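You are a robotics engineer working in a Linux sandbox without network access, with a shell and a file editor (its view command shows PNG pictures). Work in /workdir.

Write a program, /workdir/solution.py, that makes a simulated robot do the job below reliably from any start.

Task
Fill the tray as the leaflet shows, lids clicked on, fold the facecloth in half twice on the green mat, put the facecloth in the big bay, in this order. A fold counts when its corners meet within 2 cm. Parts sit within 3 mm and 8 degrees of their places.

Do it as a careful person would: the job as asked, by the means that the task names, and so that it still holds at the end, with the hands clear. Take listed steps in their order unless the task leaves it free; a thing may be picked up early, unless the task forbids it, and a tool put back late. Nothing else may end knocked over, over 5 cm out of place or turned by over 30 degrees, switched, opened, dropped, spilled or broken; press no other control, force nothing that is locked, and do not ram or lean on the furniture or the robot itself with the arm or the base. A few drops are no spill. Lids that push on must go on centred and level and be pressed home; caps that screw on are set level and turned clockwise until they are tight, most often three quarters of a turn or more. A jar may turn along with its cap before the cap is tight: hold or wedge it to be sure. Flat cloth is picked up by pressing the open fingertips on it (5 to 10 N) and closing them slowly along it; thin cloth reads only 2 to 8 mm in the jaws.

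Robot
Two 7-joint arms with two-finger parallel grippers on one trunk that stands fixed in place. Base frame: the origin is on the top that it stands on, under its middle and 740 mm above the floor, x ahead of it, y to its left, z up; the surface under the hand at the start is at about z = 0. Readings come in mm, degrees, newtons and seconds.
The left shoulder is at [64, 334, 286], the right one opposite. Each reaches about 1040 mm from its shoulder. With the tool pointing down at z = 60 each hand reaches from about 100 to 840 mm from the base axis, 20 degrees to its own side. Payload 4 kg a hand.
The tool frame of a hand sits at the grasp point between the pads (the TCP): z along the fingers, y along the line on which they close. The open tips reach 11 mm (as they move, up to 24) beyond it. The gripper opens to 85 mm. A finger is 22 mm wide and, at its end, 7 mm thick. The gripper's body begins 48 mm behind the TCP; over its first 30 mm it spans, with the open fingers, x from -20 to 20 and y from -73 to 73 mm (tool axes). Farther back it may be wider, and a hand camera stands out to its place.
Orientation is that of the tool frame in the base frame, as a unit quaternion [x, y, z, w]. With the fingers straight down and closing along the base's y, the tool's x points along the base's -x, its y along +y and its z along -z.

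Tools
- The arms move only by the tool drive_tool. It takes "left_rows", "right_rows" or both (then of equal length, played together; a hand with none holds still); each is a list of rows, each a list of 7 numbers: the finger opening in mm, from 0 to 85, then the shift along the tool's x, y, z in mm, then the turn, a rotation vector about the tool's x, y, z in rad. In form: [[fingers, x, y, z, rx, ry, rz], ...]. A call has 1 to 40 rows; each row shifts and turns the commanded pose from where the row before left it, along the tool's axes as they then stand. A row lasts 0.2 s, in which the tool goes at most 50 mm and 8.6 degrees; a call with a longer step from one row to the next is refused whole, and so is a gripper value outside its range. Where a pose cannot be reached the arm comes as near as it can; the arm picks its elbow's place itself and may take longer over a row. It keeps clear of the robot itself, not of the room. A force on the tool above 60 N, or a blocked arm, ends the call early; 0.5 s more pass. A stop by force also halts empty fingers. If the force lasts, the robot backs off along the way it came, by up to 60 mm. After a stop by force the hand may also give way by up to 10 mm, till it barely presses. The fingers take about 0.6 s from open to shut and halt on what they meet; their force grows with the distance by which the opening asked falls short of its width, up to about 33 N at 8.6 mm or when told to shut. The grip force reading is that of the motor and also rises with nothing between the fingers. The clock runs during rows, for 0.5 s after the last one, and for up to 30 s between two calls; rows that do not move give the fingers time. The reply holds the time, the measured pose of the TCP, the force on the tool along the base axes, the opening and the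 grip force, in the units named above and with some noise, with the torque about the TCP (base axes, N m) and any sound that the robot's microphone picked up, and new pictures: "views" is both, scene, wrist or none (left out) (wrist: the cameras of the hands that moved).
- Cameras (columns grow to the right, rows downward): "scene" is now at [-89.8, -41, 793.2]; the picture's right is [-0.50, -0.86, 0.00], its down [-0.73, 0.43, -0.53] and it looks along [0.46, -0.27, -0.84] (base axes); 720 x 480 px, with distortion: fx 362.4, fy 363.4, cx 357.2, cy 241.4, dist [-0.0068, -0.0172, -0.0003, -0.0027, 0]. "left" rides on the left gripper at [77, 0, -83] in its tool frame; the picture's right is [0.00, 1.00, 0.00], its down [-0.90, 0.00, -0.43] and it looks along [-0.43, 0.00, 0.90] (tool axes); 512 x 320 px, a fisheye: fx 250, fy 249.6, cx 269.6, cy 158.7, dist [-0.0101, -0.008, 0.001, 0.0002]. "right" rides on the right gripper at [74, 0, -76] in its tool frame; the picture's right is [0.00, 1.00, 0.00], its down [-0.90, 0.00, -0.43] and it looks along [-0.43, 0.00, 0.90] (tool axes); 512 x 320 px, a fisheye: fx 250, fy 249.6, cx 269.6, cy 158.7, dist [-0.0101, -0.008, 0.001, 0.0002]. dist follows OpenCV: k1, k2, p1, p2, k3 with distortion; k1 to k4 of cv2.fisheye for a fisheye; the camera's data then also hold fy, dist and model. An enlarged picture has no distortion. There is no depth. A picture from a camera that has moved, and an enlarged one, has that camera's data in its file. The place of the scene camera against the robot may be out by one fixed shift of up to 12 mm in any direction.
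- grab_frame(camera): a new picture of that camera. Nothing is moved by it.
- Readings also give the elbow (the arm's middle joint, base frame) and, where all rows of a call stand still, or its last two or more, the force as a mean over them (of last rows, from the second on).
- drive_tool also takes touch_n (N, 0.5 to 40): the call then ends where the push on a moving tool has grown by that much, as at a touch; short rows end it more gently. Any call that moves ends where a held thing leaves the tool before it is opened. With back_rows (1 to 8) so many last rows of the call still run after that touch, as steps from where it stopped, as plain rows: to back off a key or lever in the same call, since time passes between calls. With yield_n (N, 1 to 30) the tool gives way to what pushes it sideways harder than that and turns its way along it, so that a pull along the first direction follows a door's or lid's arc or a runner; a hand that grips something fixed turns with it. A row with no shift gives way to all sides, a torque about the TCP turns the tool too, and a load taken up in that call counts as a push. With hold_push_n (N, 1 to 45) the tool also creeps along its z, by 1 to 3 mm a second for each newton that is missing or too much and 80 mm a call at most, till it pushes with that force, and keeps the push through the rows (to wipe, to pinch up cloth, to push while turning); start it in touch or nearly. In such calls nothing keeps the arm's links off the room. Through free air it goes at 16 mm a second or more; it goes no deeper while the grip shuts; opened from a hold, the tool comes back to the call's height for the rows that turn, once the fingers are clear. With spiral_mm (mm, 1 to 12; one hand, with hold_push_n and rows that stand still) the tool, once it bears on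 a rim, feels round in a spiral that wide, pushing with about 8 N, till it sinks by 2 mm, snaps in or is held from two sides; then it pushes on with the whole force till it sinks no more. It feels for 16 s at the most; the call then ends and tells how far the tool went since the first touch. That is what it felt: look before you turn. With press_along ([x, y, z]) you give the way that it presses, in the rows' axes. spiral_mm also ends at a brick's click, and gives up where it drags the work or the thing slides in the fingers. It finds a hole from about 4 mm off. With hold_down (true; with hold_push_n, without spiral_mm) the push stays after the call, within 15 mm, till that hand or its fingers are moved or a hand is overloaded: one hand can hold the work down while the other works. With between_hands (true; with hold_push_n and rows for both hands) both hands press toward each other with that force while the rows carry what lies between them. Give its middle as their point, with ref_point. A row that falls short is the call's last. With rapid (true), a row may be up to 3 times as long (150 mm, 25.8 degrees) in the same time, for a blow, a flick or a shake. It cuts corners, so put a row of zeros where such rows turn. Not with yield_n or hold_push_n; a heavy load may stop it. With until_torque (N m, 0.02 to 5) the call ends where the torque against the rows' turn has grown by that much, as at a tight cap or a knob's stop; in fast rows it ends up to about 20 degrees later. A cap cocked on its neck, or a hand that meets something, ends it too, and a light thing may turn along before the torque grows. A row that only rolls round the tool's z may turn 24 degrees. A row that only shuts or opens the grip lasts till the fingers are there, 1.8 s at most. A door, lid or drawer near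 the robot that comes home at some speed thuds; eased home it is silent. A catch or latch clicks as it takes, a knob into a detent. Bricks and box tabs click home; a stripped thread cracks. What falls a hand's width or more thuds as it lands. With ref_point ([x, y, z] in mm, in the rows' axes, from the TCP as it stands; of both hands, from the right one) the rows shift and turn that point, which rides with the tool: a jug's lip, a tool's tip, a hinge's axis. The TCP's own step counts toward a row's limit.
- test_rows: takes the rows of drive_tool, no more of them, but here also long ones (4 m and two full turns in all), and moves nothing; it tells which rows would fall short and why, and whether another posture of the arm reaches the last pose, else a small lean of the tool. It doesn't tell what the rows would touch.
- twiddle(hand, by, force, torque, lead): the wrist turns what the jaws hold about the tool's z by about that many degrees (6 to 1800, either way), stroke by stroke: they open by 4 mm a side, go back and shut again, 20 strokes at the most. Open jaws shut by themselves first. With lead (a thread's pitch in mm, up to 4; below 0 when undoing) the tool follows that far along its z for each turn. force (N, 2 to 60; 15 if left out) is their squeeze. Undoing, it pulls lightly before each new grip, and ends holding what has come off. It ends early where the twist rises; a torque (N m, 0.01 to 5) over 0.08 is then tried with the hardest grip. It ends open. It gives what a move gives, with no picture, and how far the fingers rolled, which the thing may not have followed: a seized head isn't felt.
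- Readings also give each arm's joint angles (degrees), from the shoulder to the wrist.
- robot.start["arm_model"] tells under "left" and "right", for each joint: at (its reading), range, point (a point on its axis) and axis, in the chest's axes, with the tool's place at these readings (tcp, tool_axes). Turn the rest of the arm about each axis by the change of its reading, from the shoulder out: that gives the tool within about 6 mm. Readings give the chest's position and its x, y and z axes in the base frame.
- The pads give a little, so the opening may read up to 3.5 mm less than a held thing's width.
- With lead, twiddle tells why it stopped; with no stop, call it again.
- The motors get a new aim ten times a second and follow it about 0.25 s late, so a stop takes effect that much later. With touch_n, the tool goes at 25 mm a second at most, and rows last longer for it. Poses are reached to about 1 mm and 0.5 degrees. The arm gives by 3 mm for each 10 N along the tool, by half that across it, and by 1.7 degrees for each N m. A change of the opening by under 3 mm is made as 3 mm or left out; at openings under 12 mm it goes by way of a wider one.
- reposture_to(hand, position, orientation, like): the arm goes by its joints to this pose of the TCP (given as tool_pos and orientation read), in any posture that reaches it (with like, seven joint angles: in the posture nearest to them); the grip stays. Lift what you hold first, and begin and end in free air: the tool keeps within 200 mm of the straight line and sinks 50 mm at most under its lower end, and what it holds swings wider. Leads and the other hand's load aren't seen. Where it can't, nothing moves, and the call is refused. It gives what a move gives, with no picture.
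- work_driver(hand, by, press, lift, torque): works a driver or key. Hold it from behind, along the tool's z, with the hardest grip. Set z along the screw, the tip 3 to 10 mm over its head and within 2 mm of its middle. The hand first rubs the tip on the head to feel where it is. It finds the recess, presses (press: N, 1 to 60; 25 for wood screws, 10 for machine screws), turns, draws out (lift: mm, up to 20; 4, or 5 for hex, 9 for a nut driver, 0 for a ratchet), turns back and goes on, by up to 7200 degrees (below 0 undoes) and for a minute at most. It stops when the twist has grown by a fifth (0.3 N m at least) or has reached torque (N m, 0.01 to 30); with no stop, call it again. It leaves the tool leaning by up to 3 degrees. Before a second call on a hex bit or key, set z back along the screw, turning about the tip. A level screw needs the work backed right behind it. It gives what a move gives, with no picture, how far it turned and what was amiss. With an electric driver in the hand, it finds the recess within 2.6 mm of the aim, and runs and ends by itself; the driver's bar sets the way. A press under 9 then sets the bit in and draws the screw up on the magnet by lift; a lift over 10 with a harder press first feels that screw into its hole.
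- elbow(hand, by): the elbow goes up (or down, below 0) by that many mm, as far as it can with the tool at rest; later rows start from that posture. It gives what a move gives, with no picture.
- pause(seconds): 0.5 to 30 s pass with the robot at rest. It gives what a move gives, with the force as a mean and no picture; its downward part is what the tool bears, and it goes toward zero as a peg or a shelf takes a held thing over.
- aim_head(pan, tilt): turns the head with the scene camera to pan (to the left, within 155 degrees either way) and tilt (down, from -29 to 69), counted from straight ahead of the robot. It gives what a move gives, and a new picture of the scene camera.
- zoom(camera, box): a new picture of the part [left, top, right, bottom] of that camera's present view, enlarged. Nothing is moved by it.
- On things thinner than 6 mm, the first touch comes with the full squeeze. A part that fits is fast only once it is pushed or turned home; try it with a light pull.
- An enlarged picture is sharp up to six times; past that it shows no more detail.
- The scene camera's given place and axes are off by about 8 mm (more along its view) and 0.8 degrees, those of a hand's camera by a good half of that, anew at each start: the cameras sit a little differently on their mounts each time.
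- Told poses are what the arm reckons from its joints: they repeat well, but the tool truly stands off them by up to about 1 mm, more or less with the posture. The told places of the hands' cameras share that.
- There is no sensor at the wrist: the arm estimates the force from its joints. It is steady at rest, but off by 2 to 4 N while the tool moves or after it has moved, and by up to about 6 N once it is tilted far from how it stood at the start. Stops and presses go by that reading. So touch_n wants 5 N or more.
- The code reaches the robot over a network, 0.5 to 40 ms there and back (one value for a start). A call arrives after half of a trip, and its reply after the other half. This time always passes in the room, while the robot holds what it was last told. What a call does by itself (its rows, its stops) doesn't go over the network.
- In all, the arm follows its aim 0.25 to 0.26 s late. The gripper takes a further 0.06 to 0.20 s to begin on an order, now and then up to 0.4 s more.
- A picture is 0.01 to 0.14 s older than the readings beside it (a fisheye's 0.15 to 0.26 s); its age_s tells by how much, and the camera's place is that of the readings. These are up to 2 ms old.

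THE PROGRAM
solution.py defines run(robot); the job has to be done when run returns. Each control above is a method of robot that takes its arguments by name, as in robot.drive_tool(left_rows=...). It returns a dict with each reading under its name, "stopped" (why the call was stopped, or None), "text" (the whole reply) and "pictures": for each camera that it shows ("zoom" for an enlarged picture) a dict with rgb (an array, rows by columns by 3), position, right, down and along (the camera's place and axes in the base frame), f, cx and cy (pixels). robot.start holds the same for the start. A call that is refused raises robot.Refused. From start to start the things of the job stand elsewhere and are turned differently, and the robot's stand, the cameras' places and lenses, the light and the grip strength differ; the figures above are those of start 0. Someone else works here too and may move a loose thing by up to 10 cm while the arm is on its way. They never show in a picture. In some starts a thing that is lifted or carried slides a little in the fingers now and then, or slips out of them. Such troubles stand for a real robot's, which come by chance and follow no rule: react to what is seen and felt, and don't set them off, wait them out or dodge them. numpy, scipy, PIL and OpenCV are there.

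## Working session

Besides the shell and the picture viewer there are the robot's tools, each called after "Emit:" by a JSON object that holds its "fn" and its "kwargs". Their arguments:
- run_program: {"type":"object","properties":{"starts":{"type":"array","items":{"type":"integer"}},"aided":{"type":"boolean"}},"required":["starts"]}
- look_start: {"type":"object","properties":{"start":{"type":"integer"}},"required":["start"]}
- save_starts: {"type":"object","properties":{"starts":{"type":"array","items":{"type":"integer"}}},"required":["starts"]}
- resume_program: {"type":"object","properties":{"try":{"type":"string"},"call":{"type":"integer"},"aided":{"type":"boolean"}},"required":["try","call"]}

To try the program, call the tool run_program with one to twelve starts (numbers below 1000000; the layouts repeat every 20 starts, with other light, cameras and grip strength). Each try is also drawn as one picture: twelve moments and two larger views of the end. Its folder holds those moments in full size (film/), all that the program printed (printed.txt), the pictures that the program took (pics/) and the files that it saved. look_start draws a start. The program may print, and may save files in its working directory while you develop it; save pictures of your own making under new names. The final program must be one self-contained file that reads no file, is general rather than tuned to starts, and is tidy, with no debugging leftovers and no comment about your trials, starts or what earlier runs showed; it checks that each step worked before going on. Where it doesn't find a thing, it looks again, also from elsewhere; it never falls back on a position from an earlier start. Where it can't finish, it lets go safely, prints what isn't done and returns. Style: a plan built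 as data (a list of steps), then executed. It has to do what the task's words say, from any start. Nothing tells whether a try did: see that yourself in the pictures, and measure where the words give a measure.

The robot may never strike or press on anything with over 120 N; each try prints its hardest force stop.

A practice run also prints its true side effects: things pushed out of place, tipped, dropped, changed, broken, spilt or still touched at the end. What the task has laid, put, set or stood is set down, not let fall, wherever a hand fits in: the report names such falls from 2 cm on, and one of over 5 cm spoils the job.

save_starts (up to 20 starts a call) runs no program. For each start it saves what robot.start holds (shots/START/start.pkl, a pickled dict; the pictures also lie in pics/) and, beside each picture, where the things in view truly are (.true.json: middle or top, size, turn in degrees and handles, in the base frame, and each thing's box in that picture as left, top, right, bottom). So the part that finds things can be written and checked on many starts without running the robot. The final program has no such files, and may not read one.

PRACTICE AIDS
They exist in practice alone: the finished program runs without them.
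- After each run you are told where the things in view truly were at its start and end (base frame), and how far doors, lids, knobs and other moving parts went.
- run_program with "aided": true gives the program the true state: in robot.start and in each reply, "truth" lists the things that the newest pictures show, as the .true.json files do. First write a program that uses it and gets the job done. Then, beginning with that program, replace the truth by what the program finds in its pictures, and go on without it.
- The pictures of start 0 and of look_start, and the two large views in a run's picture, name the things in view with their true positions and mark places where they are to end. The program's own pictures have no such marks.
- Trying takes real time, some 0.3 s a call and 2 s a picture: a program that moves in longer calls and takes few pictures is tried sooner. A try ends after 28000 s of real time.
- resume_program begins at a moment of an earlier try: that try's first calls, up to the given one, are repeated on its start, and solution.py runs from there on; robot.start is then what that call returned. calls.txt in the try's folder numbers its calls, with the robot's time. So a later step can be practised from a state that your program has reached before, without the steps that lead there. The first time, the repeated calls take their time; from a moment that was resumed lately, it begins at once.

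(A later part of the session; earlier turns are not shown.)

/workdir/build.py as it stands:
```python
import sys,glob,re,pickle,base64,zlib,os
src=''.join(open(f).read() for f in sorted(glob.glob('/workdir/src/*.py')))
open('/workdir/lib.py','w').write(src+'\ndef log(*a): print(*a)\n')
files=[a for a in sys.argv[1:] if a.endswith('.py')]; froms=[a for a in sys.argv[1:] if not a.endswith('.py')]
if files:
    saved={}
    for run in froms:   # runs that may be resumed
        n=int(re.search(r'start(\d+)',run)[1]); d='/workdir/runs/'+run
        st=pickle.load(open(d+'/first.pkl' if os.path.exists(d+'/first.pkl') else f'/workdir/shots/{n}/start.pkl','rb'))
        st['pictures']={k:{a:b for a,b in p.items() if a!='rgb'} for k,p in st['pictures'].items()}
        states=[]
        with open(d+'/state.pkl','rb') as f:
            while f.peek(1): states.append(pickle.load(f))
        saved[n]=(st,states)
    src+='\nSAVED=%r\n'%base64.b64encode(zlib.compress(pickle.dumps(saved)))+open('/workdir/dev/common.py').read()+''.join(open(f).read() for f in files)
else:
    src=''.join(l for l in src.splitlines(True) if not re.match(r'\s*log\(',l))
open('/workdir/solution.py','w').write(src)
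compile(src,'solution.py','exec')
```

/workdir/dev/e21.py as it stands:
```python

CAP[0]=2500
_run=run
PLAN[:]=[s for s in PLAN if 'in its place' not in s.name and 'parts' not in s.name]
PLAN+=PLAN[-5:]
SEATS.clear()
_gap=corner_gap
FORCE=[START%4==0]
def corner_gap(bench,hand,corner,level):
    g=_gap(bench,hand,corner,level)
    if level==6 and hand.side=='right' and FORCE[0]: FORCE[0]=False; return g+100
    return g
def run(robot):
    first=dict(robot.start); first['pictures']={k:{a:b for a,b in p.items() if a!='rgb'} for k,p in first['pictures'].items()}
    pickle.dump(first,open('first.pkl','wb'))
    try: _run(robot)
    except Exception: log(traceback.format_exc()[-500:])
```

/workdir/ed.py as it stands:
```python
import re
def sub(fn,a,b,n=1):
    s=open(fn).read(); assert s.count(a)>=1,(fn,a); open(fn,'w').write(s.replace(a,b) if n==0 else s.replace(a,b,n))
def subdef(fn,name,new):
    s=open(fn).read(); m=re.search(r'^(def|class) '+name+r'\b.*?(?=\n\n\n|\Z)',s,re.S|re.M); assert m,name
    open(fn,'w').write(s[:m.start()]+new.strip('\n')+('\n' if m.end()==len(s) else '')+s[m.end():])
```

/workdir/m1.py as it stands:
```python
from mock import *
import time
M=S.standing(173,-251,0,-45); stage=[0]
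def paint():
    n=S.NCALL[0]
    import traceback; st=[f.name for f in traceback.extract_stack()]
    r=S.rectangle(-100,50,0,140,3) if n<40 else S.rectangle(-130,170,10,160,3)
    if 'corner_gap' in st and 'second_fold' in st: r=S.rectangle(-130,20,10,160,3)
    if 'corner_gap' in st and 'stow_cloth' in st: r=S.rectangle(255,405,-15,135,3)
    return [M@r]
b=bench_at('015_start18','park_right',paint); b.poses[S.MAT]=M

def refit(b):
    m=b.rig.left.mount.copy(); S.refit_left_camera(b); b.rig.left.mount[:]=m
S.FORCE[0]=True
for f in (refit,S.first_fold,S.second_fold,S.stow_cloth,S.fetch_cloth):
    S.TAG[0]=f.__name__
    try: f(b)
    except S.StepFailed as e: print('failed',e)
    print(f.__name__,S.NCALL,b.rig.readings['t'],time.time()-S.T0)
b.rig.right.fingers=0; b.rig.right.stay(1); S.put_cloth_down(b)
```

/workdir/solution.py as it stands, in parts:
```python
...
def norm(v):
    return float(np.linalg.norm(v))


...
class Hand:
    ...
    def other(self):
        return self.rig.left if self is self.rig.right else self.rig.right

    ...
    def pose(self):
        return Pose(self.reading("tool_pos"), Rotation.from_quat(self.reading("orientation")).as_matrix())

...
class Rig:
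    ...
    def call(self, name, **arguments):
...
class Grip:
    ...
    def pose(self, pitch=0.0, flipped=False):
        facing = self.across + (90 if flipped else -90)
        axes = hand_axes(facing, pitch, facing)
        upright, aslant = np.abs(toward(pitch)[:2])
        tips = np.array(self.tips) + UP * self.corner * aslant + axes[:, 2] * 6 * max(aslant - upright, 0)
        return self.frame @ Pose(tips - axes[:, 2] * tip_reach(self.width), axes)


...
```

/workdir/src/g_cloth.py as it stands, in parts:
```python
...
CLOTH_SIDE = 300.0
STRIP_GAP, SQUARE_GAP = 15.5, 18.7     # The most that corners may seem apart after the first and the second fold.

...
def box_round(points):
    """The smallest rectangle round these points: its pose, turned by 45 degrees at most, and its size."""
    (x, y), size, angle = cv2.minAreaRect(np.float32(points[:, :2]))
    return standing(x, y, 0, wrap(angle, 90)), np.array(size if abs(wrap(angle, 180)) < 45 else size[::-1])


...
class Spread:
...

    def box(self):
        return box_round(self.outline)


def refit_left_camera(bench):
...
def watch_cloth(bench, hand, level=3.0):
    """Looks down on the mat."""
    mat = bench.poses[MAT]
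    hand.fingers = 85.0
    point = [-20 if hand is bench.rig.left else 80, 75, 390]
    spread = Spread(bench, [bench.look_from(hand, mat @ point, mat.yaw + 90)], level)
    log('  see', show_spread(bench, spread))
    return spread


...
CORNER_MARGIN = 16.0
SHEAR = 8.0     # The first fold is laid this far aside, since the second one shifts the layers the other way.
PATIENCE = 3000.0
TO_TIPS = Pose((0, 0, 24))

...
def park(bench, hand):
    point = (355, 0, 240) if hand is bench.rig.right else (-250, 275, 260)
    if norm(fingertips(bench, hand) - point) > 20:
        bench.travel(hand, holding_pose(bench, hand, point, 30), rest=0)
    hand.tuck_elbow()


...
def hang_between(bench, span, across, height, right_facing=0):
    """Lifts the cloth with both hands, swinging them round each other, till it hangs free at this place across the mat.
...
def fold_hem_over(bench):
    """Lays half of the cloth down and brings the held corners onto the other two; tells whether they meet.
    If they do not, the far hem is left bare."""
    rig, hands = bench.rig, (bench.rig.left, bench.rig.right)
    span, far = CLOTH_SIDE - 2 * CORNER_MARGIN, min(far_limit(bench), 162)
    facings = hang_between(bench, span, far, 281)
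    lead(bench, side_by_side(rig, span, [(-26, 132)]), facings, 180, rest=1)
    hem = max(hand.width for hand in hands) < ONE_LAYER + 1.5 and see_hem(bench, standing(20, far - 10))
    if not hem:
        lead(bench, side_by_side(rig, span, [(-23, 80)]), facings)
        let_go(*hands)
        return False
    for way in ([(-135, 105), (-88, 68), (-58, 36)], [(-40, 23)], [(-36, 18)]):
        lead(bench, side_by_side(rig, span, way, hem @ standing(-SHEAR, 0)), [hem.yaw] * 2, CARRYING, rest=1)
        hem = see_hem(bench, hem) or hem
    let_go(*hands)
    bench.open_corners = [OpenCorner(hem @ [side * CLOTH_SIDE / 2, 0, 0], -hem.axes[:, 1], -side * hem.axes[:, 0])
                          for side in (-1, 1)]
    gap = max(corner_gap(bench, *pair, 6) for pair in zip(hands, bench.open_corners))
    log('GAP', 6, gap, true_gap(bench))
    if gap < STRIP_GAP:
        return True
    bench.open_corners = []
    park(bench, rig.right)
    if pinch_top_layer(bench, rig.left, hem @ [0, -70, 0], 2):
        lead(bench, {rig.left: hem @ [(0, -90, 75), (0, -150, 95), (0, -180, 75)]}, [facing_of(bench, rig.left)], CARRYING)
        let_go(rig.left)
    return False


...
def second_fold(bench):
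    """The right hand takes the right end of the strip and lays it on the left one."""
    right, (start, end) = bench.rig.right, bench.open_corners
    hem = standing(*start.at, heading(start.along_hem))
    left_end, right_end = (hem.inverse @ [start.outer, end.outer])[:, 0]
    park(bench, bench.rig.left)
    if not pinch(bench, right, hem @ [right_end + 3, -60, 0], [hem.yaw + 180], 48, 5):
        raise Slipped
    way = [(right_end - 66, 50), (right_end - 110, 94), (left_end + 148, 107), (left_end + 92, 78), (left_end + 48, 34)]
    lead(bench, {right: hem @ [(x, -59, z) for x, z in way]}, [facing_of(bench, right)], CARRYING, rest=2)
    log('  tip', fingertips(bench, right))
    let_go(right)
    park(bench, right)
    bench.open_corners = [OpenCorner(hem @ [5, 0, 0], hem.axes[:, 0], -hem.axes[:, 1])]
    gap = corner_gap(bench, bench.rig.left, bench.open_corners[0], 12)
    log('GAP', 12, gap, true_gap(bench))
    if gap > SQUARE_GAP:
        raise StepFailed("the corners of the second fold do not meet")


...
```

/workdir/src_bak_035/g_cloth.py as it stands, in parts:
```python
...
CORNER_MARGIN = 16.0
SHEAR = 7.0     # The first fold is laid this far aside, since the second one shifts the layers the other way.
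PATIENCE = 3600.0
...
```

```bash
cd /workdir && for s in 188 191 187; do echo == $s; grep -n "" runs/036_start$s/log.txt | sed -n '/stage . -1/,/GAP/p' | grep -v "corner\|lines\|touch" | cut -c1-230; done
```

```text
== 188
52:stage 0 -1 None 237.5
54:  pinch left [-113.3 -14.4] way 89 face -2 lean 20 z 5.3 w 4.8 n95 T[[-124,215,3],[-126,22,5],[167,-15,3],[159,181,19]] D[193 295 197 285] open 0.72 top 42.0 l1:14
56:  pinch right [153.7 -18.5] way 91 face 2 lean 12 z 3.5 w 6.5 n98 T[[-124,215,3],[-127,23,5],[165,19,3],[159,177,19]] D[192 292 159 286] open 0.68 top 42.0 l1:15 r2:13
57:  led (4.8, 1) (4.4, 3) n99 T[[-137,190,16],[-127,161,285],[167,164,280],[158,202,13]] D[271 293 270 296] open 0.15 top 297.0 l1:14 r2:13
58:  led (4.8, 1) (4.4, 0) n100 T[[-132,115,3],[-127,-26,133],[166,-27,134],[164,145,3]] D[192 293 216 297] open 0.63 top 145.0 l1:14 r2:13
61:  led (4.8, 0) (4.4, 0) n103 T[[-132,115,3],[-139,88,40],[154,106,39],[163,146,3]] D[46 293 55 296] open 0.47 top 52.0 l1:14 r2:13
64:  led (4.8, 0) (4.4, 0) n106 T[[-132,115,3],[-147,103,28],[148,113,25],[161,148,4]] D[31 294 43 295] open 0.45 top 39.0 l1:14 r2:14
67:  led (4.8, 0) (4.4, 0) n109 T[[-136,117,3],[-151,106,23],[143,117,20],[159,149,4]] D[27 294 39 297] open 0.45 top 34.0 l1:14 r2:12
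72:  gap left hem 2 side -2 length 134 width 224 depth 136 over -2 [14. 0.] n116 T[[-136,118,3],[-154,134,27],[138,132,41],[159,150,3]] D[34 292 47 297] open 0.46 top 41.0 
75:  gap right hem 2 side -5 length 136 width 219 depth 138 over -2 [17.5 14.] n118 T[[-136,118,3],[-154,134,27],[138,132,41],[159,150,3]] D[34 292 47 297] open 0.46 top 41.0 
76:GAP 6 124.26 true [24 28 274 291 297 313] n118
93:stage 1 -1 None 357.8
95:  pinch left [-146.2 37.3] way 80 face -10 lean 3 z 2.1 w 4.1 n153 T[[-128,191,29],[-147,75,15],[117,-7,3],[153,249,4]] D[118 276 259 288] open 0.72 top 39.0 l1:15
97:  pinch right [117.9 -8.] way 80 face -10 lean 20 z 4.3 w 3.2 n156 T[[-129,192,29],[-147,75,16],[121,30,2],[152,250,4]] D[119 271 222 288] open 0.69 top 39.0 l1:15 r2:4
98:  led (3.2, 1) (3.2, 1) n157 T[[-140,164,16],[-122,162,293],[152,161,278],[152,209,13]] D[278 274 269 295] open 0.14 top 294.0 l1:16 r2:4
99:  led (3.2, 1) (3.2, 0) n158 T[[-144,151,3],[-125,-25,144],[153,-27,129],[152,161,3]] D[226 278 227 296] open 0.67 top 147.0 l1:16 r2:3
102:  led (3.2, 1) (3.2, 0) n161 T[[-145,154,3],[-144,93,49],[129,102,33],[153,155,3]] D[76 274 65 298] open 0.55 top 49.0 l1:16 r2:4
105:  led (3.2, 0) (3.2, 0) n164 T[[-146,156,3],[-148,115,37],[125,113,20],[153,156,3]] D[54 273 54 298] open 0.51 top 37.0 l1:16 r2:4
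108:  led (3.2, 0) (3.2, 0) n167 T[[-147,158,3],[-148,122,31],[126,118,15],[152,159,3]] D[46 274 50 298] open 0.53 top 32.0 l1:15 r2:4
113:  gap left hem -0 side -9 length 154 width 230 depth 154 over 0 [14.5 0.] n174 T[[-147,158,3],[-156,144,11],[124,147,24],[152,159,3]] D[19 280 37 298] open 0.54 top 24.0 
116:  gap right hem -2 side -0 length 153 width 215 depth 151 over 2 [14.5 23.5] n176 T[[-147,158,3],[-156,144,11],[124,147,24],[152,159,3]] D[19 280 37 298] open 0.54 top 24.0 
117:GAP 6 26.78 true [17 30 270 280 298 309] n176
135:stage 2 -1 None 484.8
137:  pinch left [-115.4 4.1] way 93 face 2 lean 3 z 2.1 w 4.1 n216 T[[-127,208,7],[-130,40,7],[151,3,3],[164,202,14]] D[168 282 199 291] open 0.64 top 28.0 l1:15
139:  pinch right [150.1 2.7] way 89 face -1 lean 12 z 4.5 w 4.1 n219 T[[-127,208,7],[-130,40,7],[150,41,3],[164,197,14]] D[168 280 157 291] open 0.61 top 28.0 l1:15 r2:2
140:  led (3.6, 0) (3.6, 2) n220 T[[-129,216,18],[-127,161,285],[155,163,277],[153,217,16]] D[273 282 266 282] open 0.14 top 294.0 l1:14 r2:2
141:  led (3.6, 0) (3.6, 1) n221 T[[-137,154,3],[-128,-27,134],[155,-28,130],[157,160,3]] D[224 283 227 294] open 0.66 top 148.0 l1:14 r2:2
144:  led (3.6, 0) (3.6, 0) n224 T[[-137,158,3],[-144,94,41],[138,101,35],[159,156,3]] D[74 283 66 296] open 0.52 top 50.0 l1:15 r2:2
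147:  led (3.6, 0) (3.6, 0) n227 T[[-137,159,3],[-147,117,28],[136,113,21],[159,156,3]] D[49 283 51 296] open 0.51 top 37.0 l1:14 r2:2
150:  led (3.6, 0) (3.6, 0) n230 T[[-137,161,3],[-146,121,22],[136,118,17],[159,156,3]] D[45 281 46 296] open 0.51 top 32.0 l1:14 r2:2
155:  gap left hem -0 side -10 length 153 width 231 depth 153 over 0 [12. 0.] n237 T[[-137,161,3],[-152,146,15],[135,163,18],[159,156,3]] D[24 288 29 296] open 0.53 top 23.0 
158:  gap right hem -6 side -0 length 150 width 215 depth 145 over 6 [0. 19.] n239 T[[-137,161,3],[-152,146,15],[135,163,18],[159,156,3]] D[24 288 29 296] open 0.53 top 23.0 
159:GAP 6 19.84 true [21 25 272 288 296 311] n239
== 191
52:stage 0 -1 None 240.5
54:  pinch left [-108.7 8.7] way 89 face -1 lean 3 z 2.5 w 3.5 n95 T[[-117,205,13],[-116,45,25],[158,6,3],[177,208,8]] D[160 278 203 294] open 0.62 top 39.0 l1:25
56:  pinch right [155.9 9.3] way 90 face 0 lean 12 z 3.5 w 4.0 n98 T[[-117,205,13],[-116,45,25],[156,35,1],[177,203,7]] D[160 274 170 294] open 0.6 top 39.0 l1:24 r2:13
57:  led (3.2, 1) (4.0, 2) n99 T[[-121,196,13],[-124,162,302],[154,154,265],[171,202,26]] D[291 281 244 292] open 0.14 top 302.0 l1:25 r2:16
58:  led (3.2, 1) (4.0, 0) n100 T[[-127,152,3],[-130,-23,152],[154,-37,119],[171,150,3]] D[230 286 220 298] open 0.67 top 152.0 l1:25 r2:17
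61:  led (3.2, 1) (4.0, 1) n103 T[[-127,152,3],[-130,92,59],[149,84,22],[171,149,3]] D[82 281 72 298] open 0.54 top 59.0 l1:25 r2:16
64:  led (3.2, 0) (4.0, 0) n106 T[[-127,152,3],[-132,112,46],[148,96,14],[171,150,3]] D[60 281 59 298] open 0.52 top 46.0 l1:25 r2:17
67:  led (3.2, 0) (4.0, 0) n109 T[[-127,152,3],[-131,116,40],[147,100,13],[171,150,3]] D[52 280 56 298] open 0.52 top 40.0 l1:24 r2:16
72:  gap left hem -1 side -11 length 153 width 225 depth 152 over 1 [10. 0.] n116 T[[-127,152,3],[-139,141,7],[144,163,10],[171,150,3]] D[17 284 31 298] open 0.53 top 21.0 
75:  gap right hem -10 side -0 length 149 width 213 depth 139 over 10 [0. 20.] n118 T[[-127,152,3],[-139,141,7],[144,163,10],[171,150,3]] D[17 284 31 298] open 0.53 top 21.0 
76:GAP 6 22.23 true [17 30 271 284 298 310] n118
94:stage 1 -1 None 370.4
96:  pinch left [-100.4 -17.1] way 94 face 3 lean 20 z 5.7 w 3.2 n158 T[[-123,203,3],[-99,19,20],[177,-1,3],[171,195,20]] D[186 278 197 295] open 0.71 top 29.0 l1:15
98:  pinch right [168.3 -1.8] way 93 face 3 lean 12 z 4.2 w 6.5 n161 T[[-123,203,3],[-99,19,21],[174,35,2],[170,195,20]] D[186 274 160 294] open 0.67 top 29.0 l1:15 r2:8
99:  led (2.8, 0) (5.2, 3) n162 T[[-132,179,12],[-107,162,293],[160,162,278],[164,181,10]] D[283 268 269 296] open 0.12 top 293.0 l1:14 r2:7
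100:  led (2.8, 1) (5.2, 0) n163 T[[-127,178,3],[-111,-24,145],[162,-27,132],[169,173,3]] D[247 273 238 296] open 0.74 top 145.0 l1:15 r2:8
103:  led (2.8, 0) (5.2, 1) n166 T[[-126,179,3],[-116,117,49],[152,115,35],[169,171,3]] D[78 268 67 296] open 0.54 top 49.0 l1:15 r2:7
106:  led (2.8, 0) (5.2, 1) n169 T[[-127,182,3],[-117,138,36],[151,130,24],[169,171,3]] D[56 268 50 296] open 0.52 top 37.0 l1:15 r2:8
109:  led (2.8, 0) (5.2, 0) n172 T[[-126,187,3],[-117,145,31],[151,134,18],[170,170,3]] D[52 268 44 297] open 0.52 top 31.0 l1:15 r2:8
114:  gap left hem -2 side -4 length 159 width 216 depth 157 over 2 [24. 0.] n179 T[[-126,187,3],[-136,164,11],[148,167,21],[169,170,3]] D[26 284 28 296] open 0.53 top 22.0 
117:  gap right hem 1 side -1 length 149 width 216 depth 150 over -1 [3. 15.5] n181 T[[-126,187,3],[-136,164,11],[148,167,21],[169,170,3]] D[26 284 28 296] open 0.53 top 22.0 
118:GAP 6 25.5 true [21 25 275 284 296 305] n181
134:stage 2 -1 None 487.9
136:  pinch left [-115.8 2.7] way 93 face 3 lean 3 z 2.6 w 4.0 n215 T[[-137,191,23],[-117,39,27],[160,8,3],[152,210,21]] D[153 280 203 289] open 0.66 top 41.0 l1:24
138:  pinch right [149.1 4.6] way 91 face 1 lean 12 z 3.7 w 4.5 n218 T[[-137,191,23],[-117,39,28],[159,43,4],[152,207,21]] D[153 277 165 289] open 0.62 top 42.0 l1:25 r2:11
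139:  led (3.5, 1) (4.0, 1) n219 T[[-130,198,16],[-114,163,305],[165,161,281],[162,200,13]] D[292 280 271 292] open 0.14 top 305.0 l1:25 r2:11
140:  led (3.5, 1) (4.0, 1) n220 T[[-132,149,3],[-120,-22,157],[165,-27,134],[159,154,3]] D[231 286 224 291] open 0.65 top 157.0 l1:26 r2:11
143:  led (3.5, 0) (4.0, 0) n223 T[[-133,151,3],[-130,88,61],[150,97,38],[160,152,3]] D[86 280 66 293] open 0.55 top 61.0 l1:25 r2:12
146:  led (3.5, 0) (4.0, 0) n226 T[[-133,151,3],[-130,110,48],[148,113,24],[160,152,3]] D[61 280 46 293] open 0.53 top 48.0 l1:25 r2:11
149:  led (3.5, 0) (4.0, 0) n229 T[[-133,151,3],[-130,114,43],[148,116,20],[160,152,3]] D[54 279 42 293] open 0.53 top 43.0 l1:25 r2:11
154:  gap left hem -1 side -5 length 152 width 221 depth 151 over 1 [9. 0.] n236 T[[-133,151,3],[-143,141,7],[147,152,20],[160,152,3]] D[15 290 22 293] open 0.53 top 23.0 
157:  gap right hem -0 side -0 length 149 width 213 depth 149 over 0 [0. 11.] n238 T[[-133,151,3],[-143,141,7],[147,152,20],[160,152,3]] D[15 290 22 293] open 0.53 top 23.0 
158:GAP 6 11.18 true [13 14 279 289 293 303] n238
== 187
52:stage 0 -1 None 237.9
54:  pinch left [-114.1 -16.] way 90 face -1 lean 16 z 6.0 w 3.6 n95 T[[-122,224,4],[-107,20,24],[162,-16,3],[165,182,22]] D[205 272 198 290] open 0.7 top 32.0 l1:19
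56:  pinch right [151.1 -18.] way 93 face 3 lean 12 z 4.1 w 5.9 n98 T[[-122,224,4],[-108,19,26],[159,21,4],[165,179,22]] D[206 267 159 291] open 0.68 top 32.0 l1:19 r2:10
57:  led (3.2, 2) (4.0, 2) n99 T[[-134,197,17],[-104,163,295],[162,162,281],[159,201,13]] D[282 266 271 293] open 0.15 top 295.0 l1:19 r2:9
58:  led (2.9, 0) (4.0, 1) n100 T[[-132,161,3],[-107,-23,149],[163,-28,135],[161,162,3]] D[236 271 231 293] open 0.7 top 149.0 l1:18 r2:9
61:  led (2.9, 1) (4.0, 0) n103 T[[-133,168,3],[-121,106,50],[147,103,38],[162,154,3]] D[78 268 64 295] open 0.54 top 50.0 l1:18 r2:10
64:  led (2.9, 0) (4.0, 0) n106 T[[-133,176,3],[-119,129,39],[147,114,25],[163,153,3]] D[61 268 48 297] open 0.52 top 39.0 l1:18 r2:9
67:  led (2.9, 0) (4.0, 0) n109 T[[-130,186,3],[-120,138,33],[147,118,20],[163,153,3]] D[58 269 42 295] open 0.52 top 33.0 l1:18 r2:10
72:  gap left hem -1 side -5 length 156 width 213 depth 156 over 1 [51. 0.] n116 T[[-131,185,3],[-140,170,13],[146,152,19],[163,153,3]] D[20 286 23 295] open 0.53 top 21.0 
75:  gap right hem 2 side -0 length 150 width 217 depth 152 over -2 [0. 13.5] n118 T[[-131,185,3],[-140,170,13],[146,152,19],[163,153,3]] D[20 286 23 295] open 0.53 top 21.0 
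76:GAP 6 52.24 true [16 18 279 286 295 303] n118
92:stage 1 -1 None 357.4
94:  pinch left [-107.6 -10.4] way 98 face 7 lean 5 z 3.1 w 6.8 n152 T[[-129,220,3],[-123,23,5],[170,2,3],[160,216,9]] D[197 293 214 289] open 0.73 top 38.0 l1:12
96:  pinch right [158.3 -2.2] way 90 face 0 lean 12 z 4.7 w 5.9 n155 T[[-129,220,3],[-123,23,5],[168,36,4],[161,213,9]] D[197 291 178 291] open 0.7 top 38.0 l1:12 r2:10
97:  led (4.3, 1) (4.0, 3) n156 T[[-133,192,12],[-126,162,282],[164,165,280],[159,215,13]] D[272 290 272 294] open 0.16 top 294.0 l1:12 r2:9
98:  led (4.3, 1) (4.0, 1) n157 T[[-132,152,3],[-128,-27,133],[163,-27,134],[163,150,3]] D[221 291 221 294] open 0.65 top 148.0 l1:12 r2:11
101:  led (4.0, 1) (4.0, 0) n160 T[[-132,154,3],[-140,98,38],[148,92,37],[163,149,3]] D[67 289 68 294] open 0.52 top 50.0 l1:12 r2:10
104:  led (4.0, 1) (4.0, 0) n163 T[[-132,155,3],[-142,115,26],[148,109,25],[163,149,3]] D[48 290 48 294] open 0.52 top 38.0 l1:12 r2:10
107:  led (4.0, 0) (4.0, 0) n166 T[[-132,156,3],[-141,120,20],[149,111,19],[163,148,3]] D[41 290 43 295] open 0.51 top 37.0 l1:12 r2:10
112:  gap left hem 2 side -1 length 151 width 214 depth 153 over -2 [5.5 0.] n173 T[[-132,156,3],[-138,149,14],[148,144,19],[163,148,3]] D[14 286 23 296] open 0.52 top 21.0 
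115:  gap right hem 3 side -1 length 151 width 214 depth 154 over -3 [4. 13.] n175 T[[-132,156,3],[-138,149,14],[148,144,19],[163,148,3]] D[14 286 23 296] open 0.52 top 21.0 
116:GAP 6 14.56 true [9 16 280 286 296 301] n175
```

```bash
cd /workdir && cp -r src src_bak_036 && cat > a.py <<'E'
from ed import *
f='src/g_cloth.py'
sub(f,"STRIP_GAP, SQUARE_GAP = 15.5, 18.7 ","STRIP_GAP, SQUARE_GAP = 15.5, 16.3 ")
sub(f,"SHEAR = 8.0 ","SHEAR = 7.0 ")
sub(f,"""    facings = hang_between(bench, span, far, 281)
""","""    facings = hang_between(bench, span, far, 281)
    rig.call("pause", seconds=SWING_TIME)
""")
sub(f,"PATIENCE = 3000.0\n","SWING_TIME = 2.0    # A hanging cloth that is laid down while it still swings tucks its hem under.\nPATIENCE = 3000.0\n")
sub(f,"[(-40, 23)], [(-36, 18)]","[(-37, 23)], [(-32, 18)]")
sub(f,"(left_end + 92, 78), (left_end + 48, 34)]","(left_end + 90, 78), (left_end + 45, 34)]")
sub(f,"""    hand.fingers = 85.0
    point = [-20 if""","""    hand.fingers = 85.0
    if norm((hand.pose.at - hand.other.shoulder)[:2]) < 135:
        park(bench, hand)
    point = [-20 if""")
sub(f,"""
    def box(self):
        return box_round(self.outline)
""","")
E
python3 a.py; grep -n "optimize" src/*.py; grep -n "\.box()" src/*.py dev/*.py | head; cat dev/e17.py; python3 build.py && python3 lint.py; awk 'length>120' solution.py | wc -l; wc solution.py
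```

```text
src/a_base.py:9:from scipy import ndimage, optimize
dev/e11.py:34:    box,size=spread.box(); park(bench,L)
dev/e11.py:45:    box,size=spread.box(); park(bench,L)
dev/e12.py:43:    box,size=spread.box(); park(bench,L)
dev/e12.py:54:    box,size=spread.box(); park(bench,L)
dev/e13.py:11:    park(bench,bench.rig.right); spread=watch_cloth(bench,bench.rig.left,level); lies_folded(spread,size); snap(bench,bench.rig.left,spread.box()[0].at,size[0]/2+40); return spread
dev/e13.py:13:    rig=bench.rig; hands=L,R=rig.left,rig.right; box,size=spread.box()
dev/e13.py:20:    box,size=spread.box(); park(bench,L)
dev/e13.py:28:    R=bench.rig.right; box,size=spread.box(); park(bench,bench.rig.left)
dev/e9.py:26:    box,size=spread.box(); park(bench,L)
dev/e9.py:35:    box,size=spread.box(); park(bench,L)

CAP[0]=5400
_run=run
def run(robot):
    first=dict(robot.start); first['pictures']={k:{a:b for a,b in p.items() if a!='rgb'} for k,p in first['pictures'].items()}
    pickle.dump(first,open('first.pkl','wb'))
    try: _run(robot)
    except Exception: log(traceback.format_exc()[-900:])
19
  2429  14575 118357 solution.py
```

```bash
cd /workdir && sed -i 's/from scipy import ndimage, optimize/from scipy import ndimage/' src/a_base.py && grep -n "optimize" dev/*.py *.py | grep -v "^lib\|^solution" | head -5; cat build.py; sed -i 's/CAP\[0\]=5400/CAP[0]=4400/' dev/e17.py; python3 build.py dev/e21.py && timeout 500 python3 m1.py 2>&1 | tail -8
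```

```text
import sys,glob,re,pickle,base64,zlib,os
src=''.join(open(f).read() for f in sorted(glob.glob('/workdir/src/*.py')))
open('/workdir/lib.py','w').write(src+'\ndef log(*a): print(*a)\n')
files=[a for a in sys.argv[1:] if a.endswith('.py')]; froms=[a for a in sys.argv[1:] if not a.endswith('.py')]
if files:
    saved={}
    for run in froms:   # runs that may be resumed
        n=int(re.search(r'start(\d+)',run)[1]); d='/workdir/runs/'+run
        st=pickle.load(open(d+'/first.pkl' if os.path.exists(d+'/first.pkl') else f'/workdir/shots/{n}/start.pkl','rb'))
        st['pictures']={k:{a:b for a,b in p.items() if a!='rgb'} for k,p in st['pictures'].items()}
        states=[]
        with open(d+'/state.pkl','rb') as f:
            while f.peek(1): states.append(pickle.load(f))
        saved[n]=(st,states)
    src+='\nSAVED=%r\n'%base64.b64encode(zlib.compress(pickle.dumps(saved)))+open('/workdir/dev/common.py').read()+''.join(open(f).read() for f in files)
else:
    src=''.join(l for l in src.splitlines(True) if not re.match(r'\s*log\(',l))
open('/workdir/solution.py','w').write(src)
compile(src,'solution.py','exec')
refit [5] 9.600000000000001 0.5594062805175781
first_fold [182] 340.2999999999998 10.466773748397827
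second_fold [195] 366.29999999999984 11.136357307434082
failed the facecloth does not lie within the big bay
stow_cloth [207] 390.39999999999986 11.85236668586731
fetch_cloth [218] 412.6999999999998 12.243746042251587
```

```bash
cd /workdir && python3 build.py dev/e17.py
```

```text
(no output)
```

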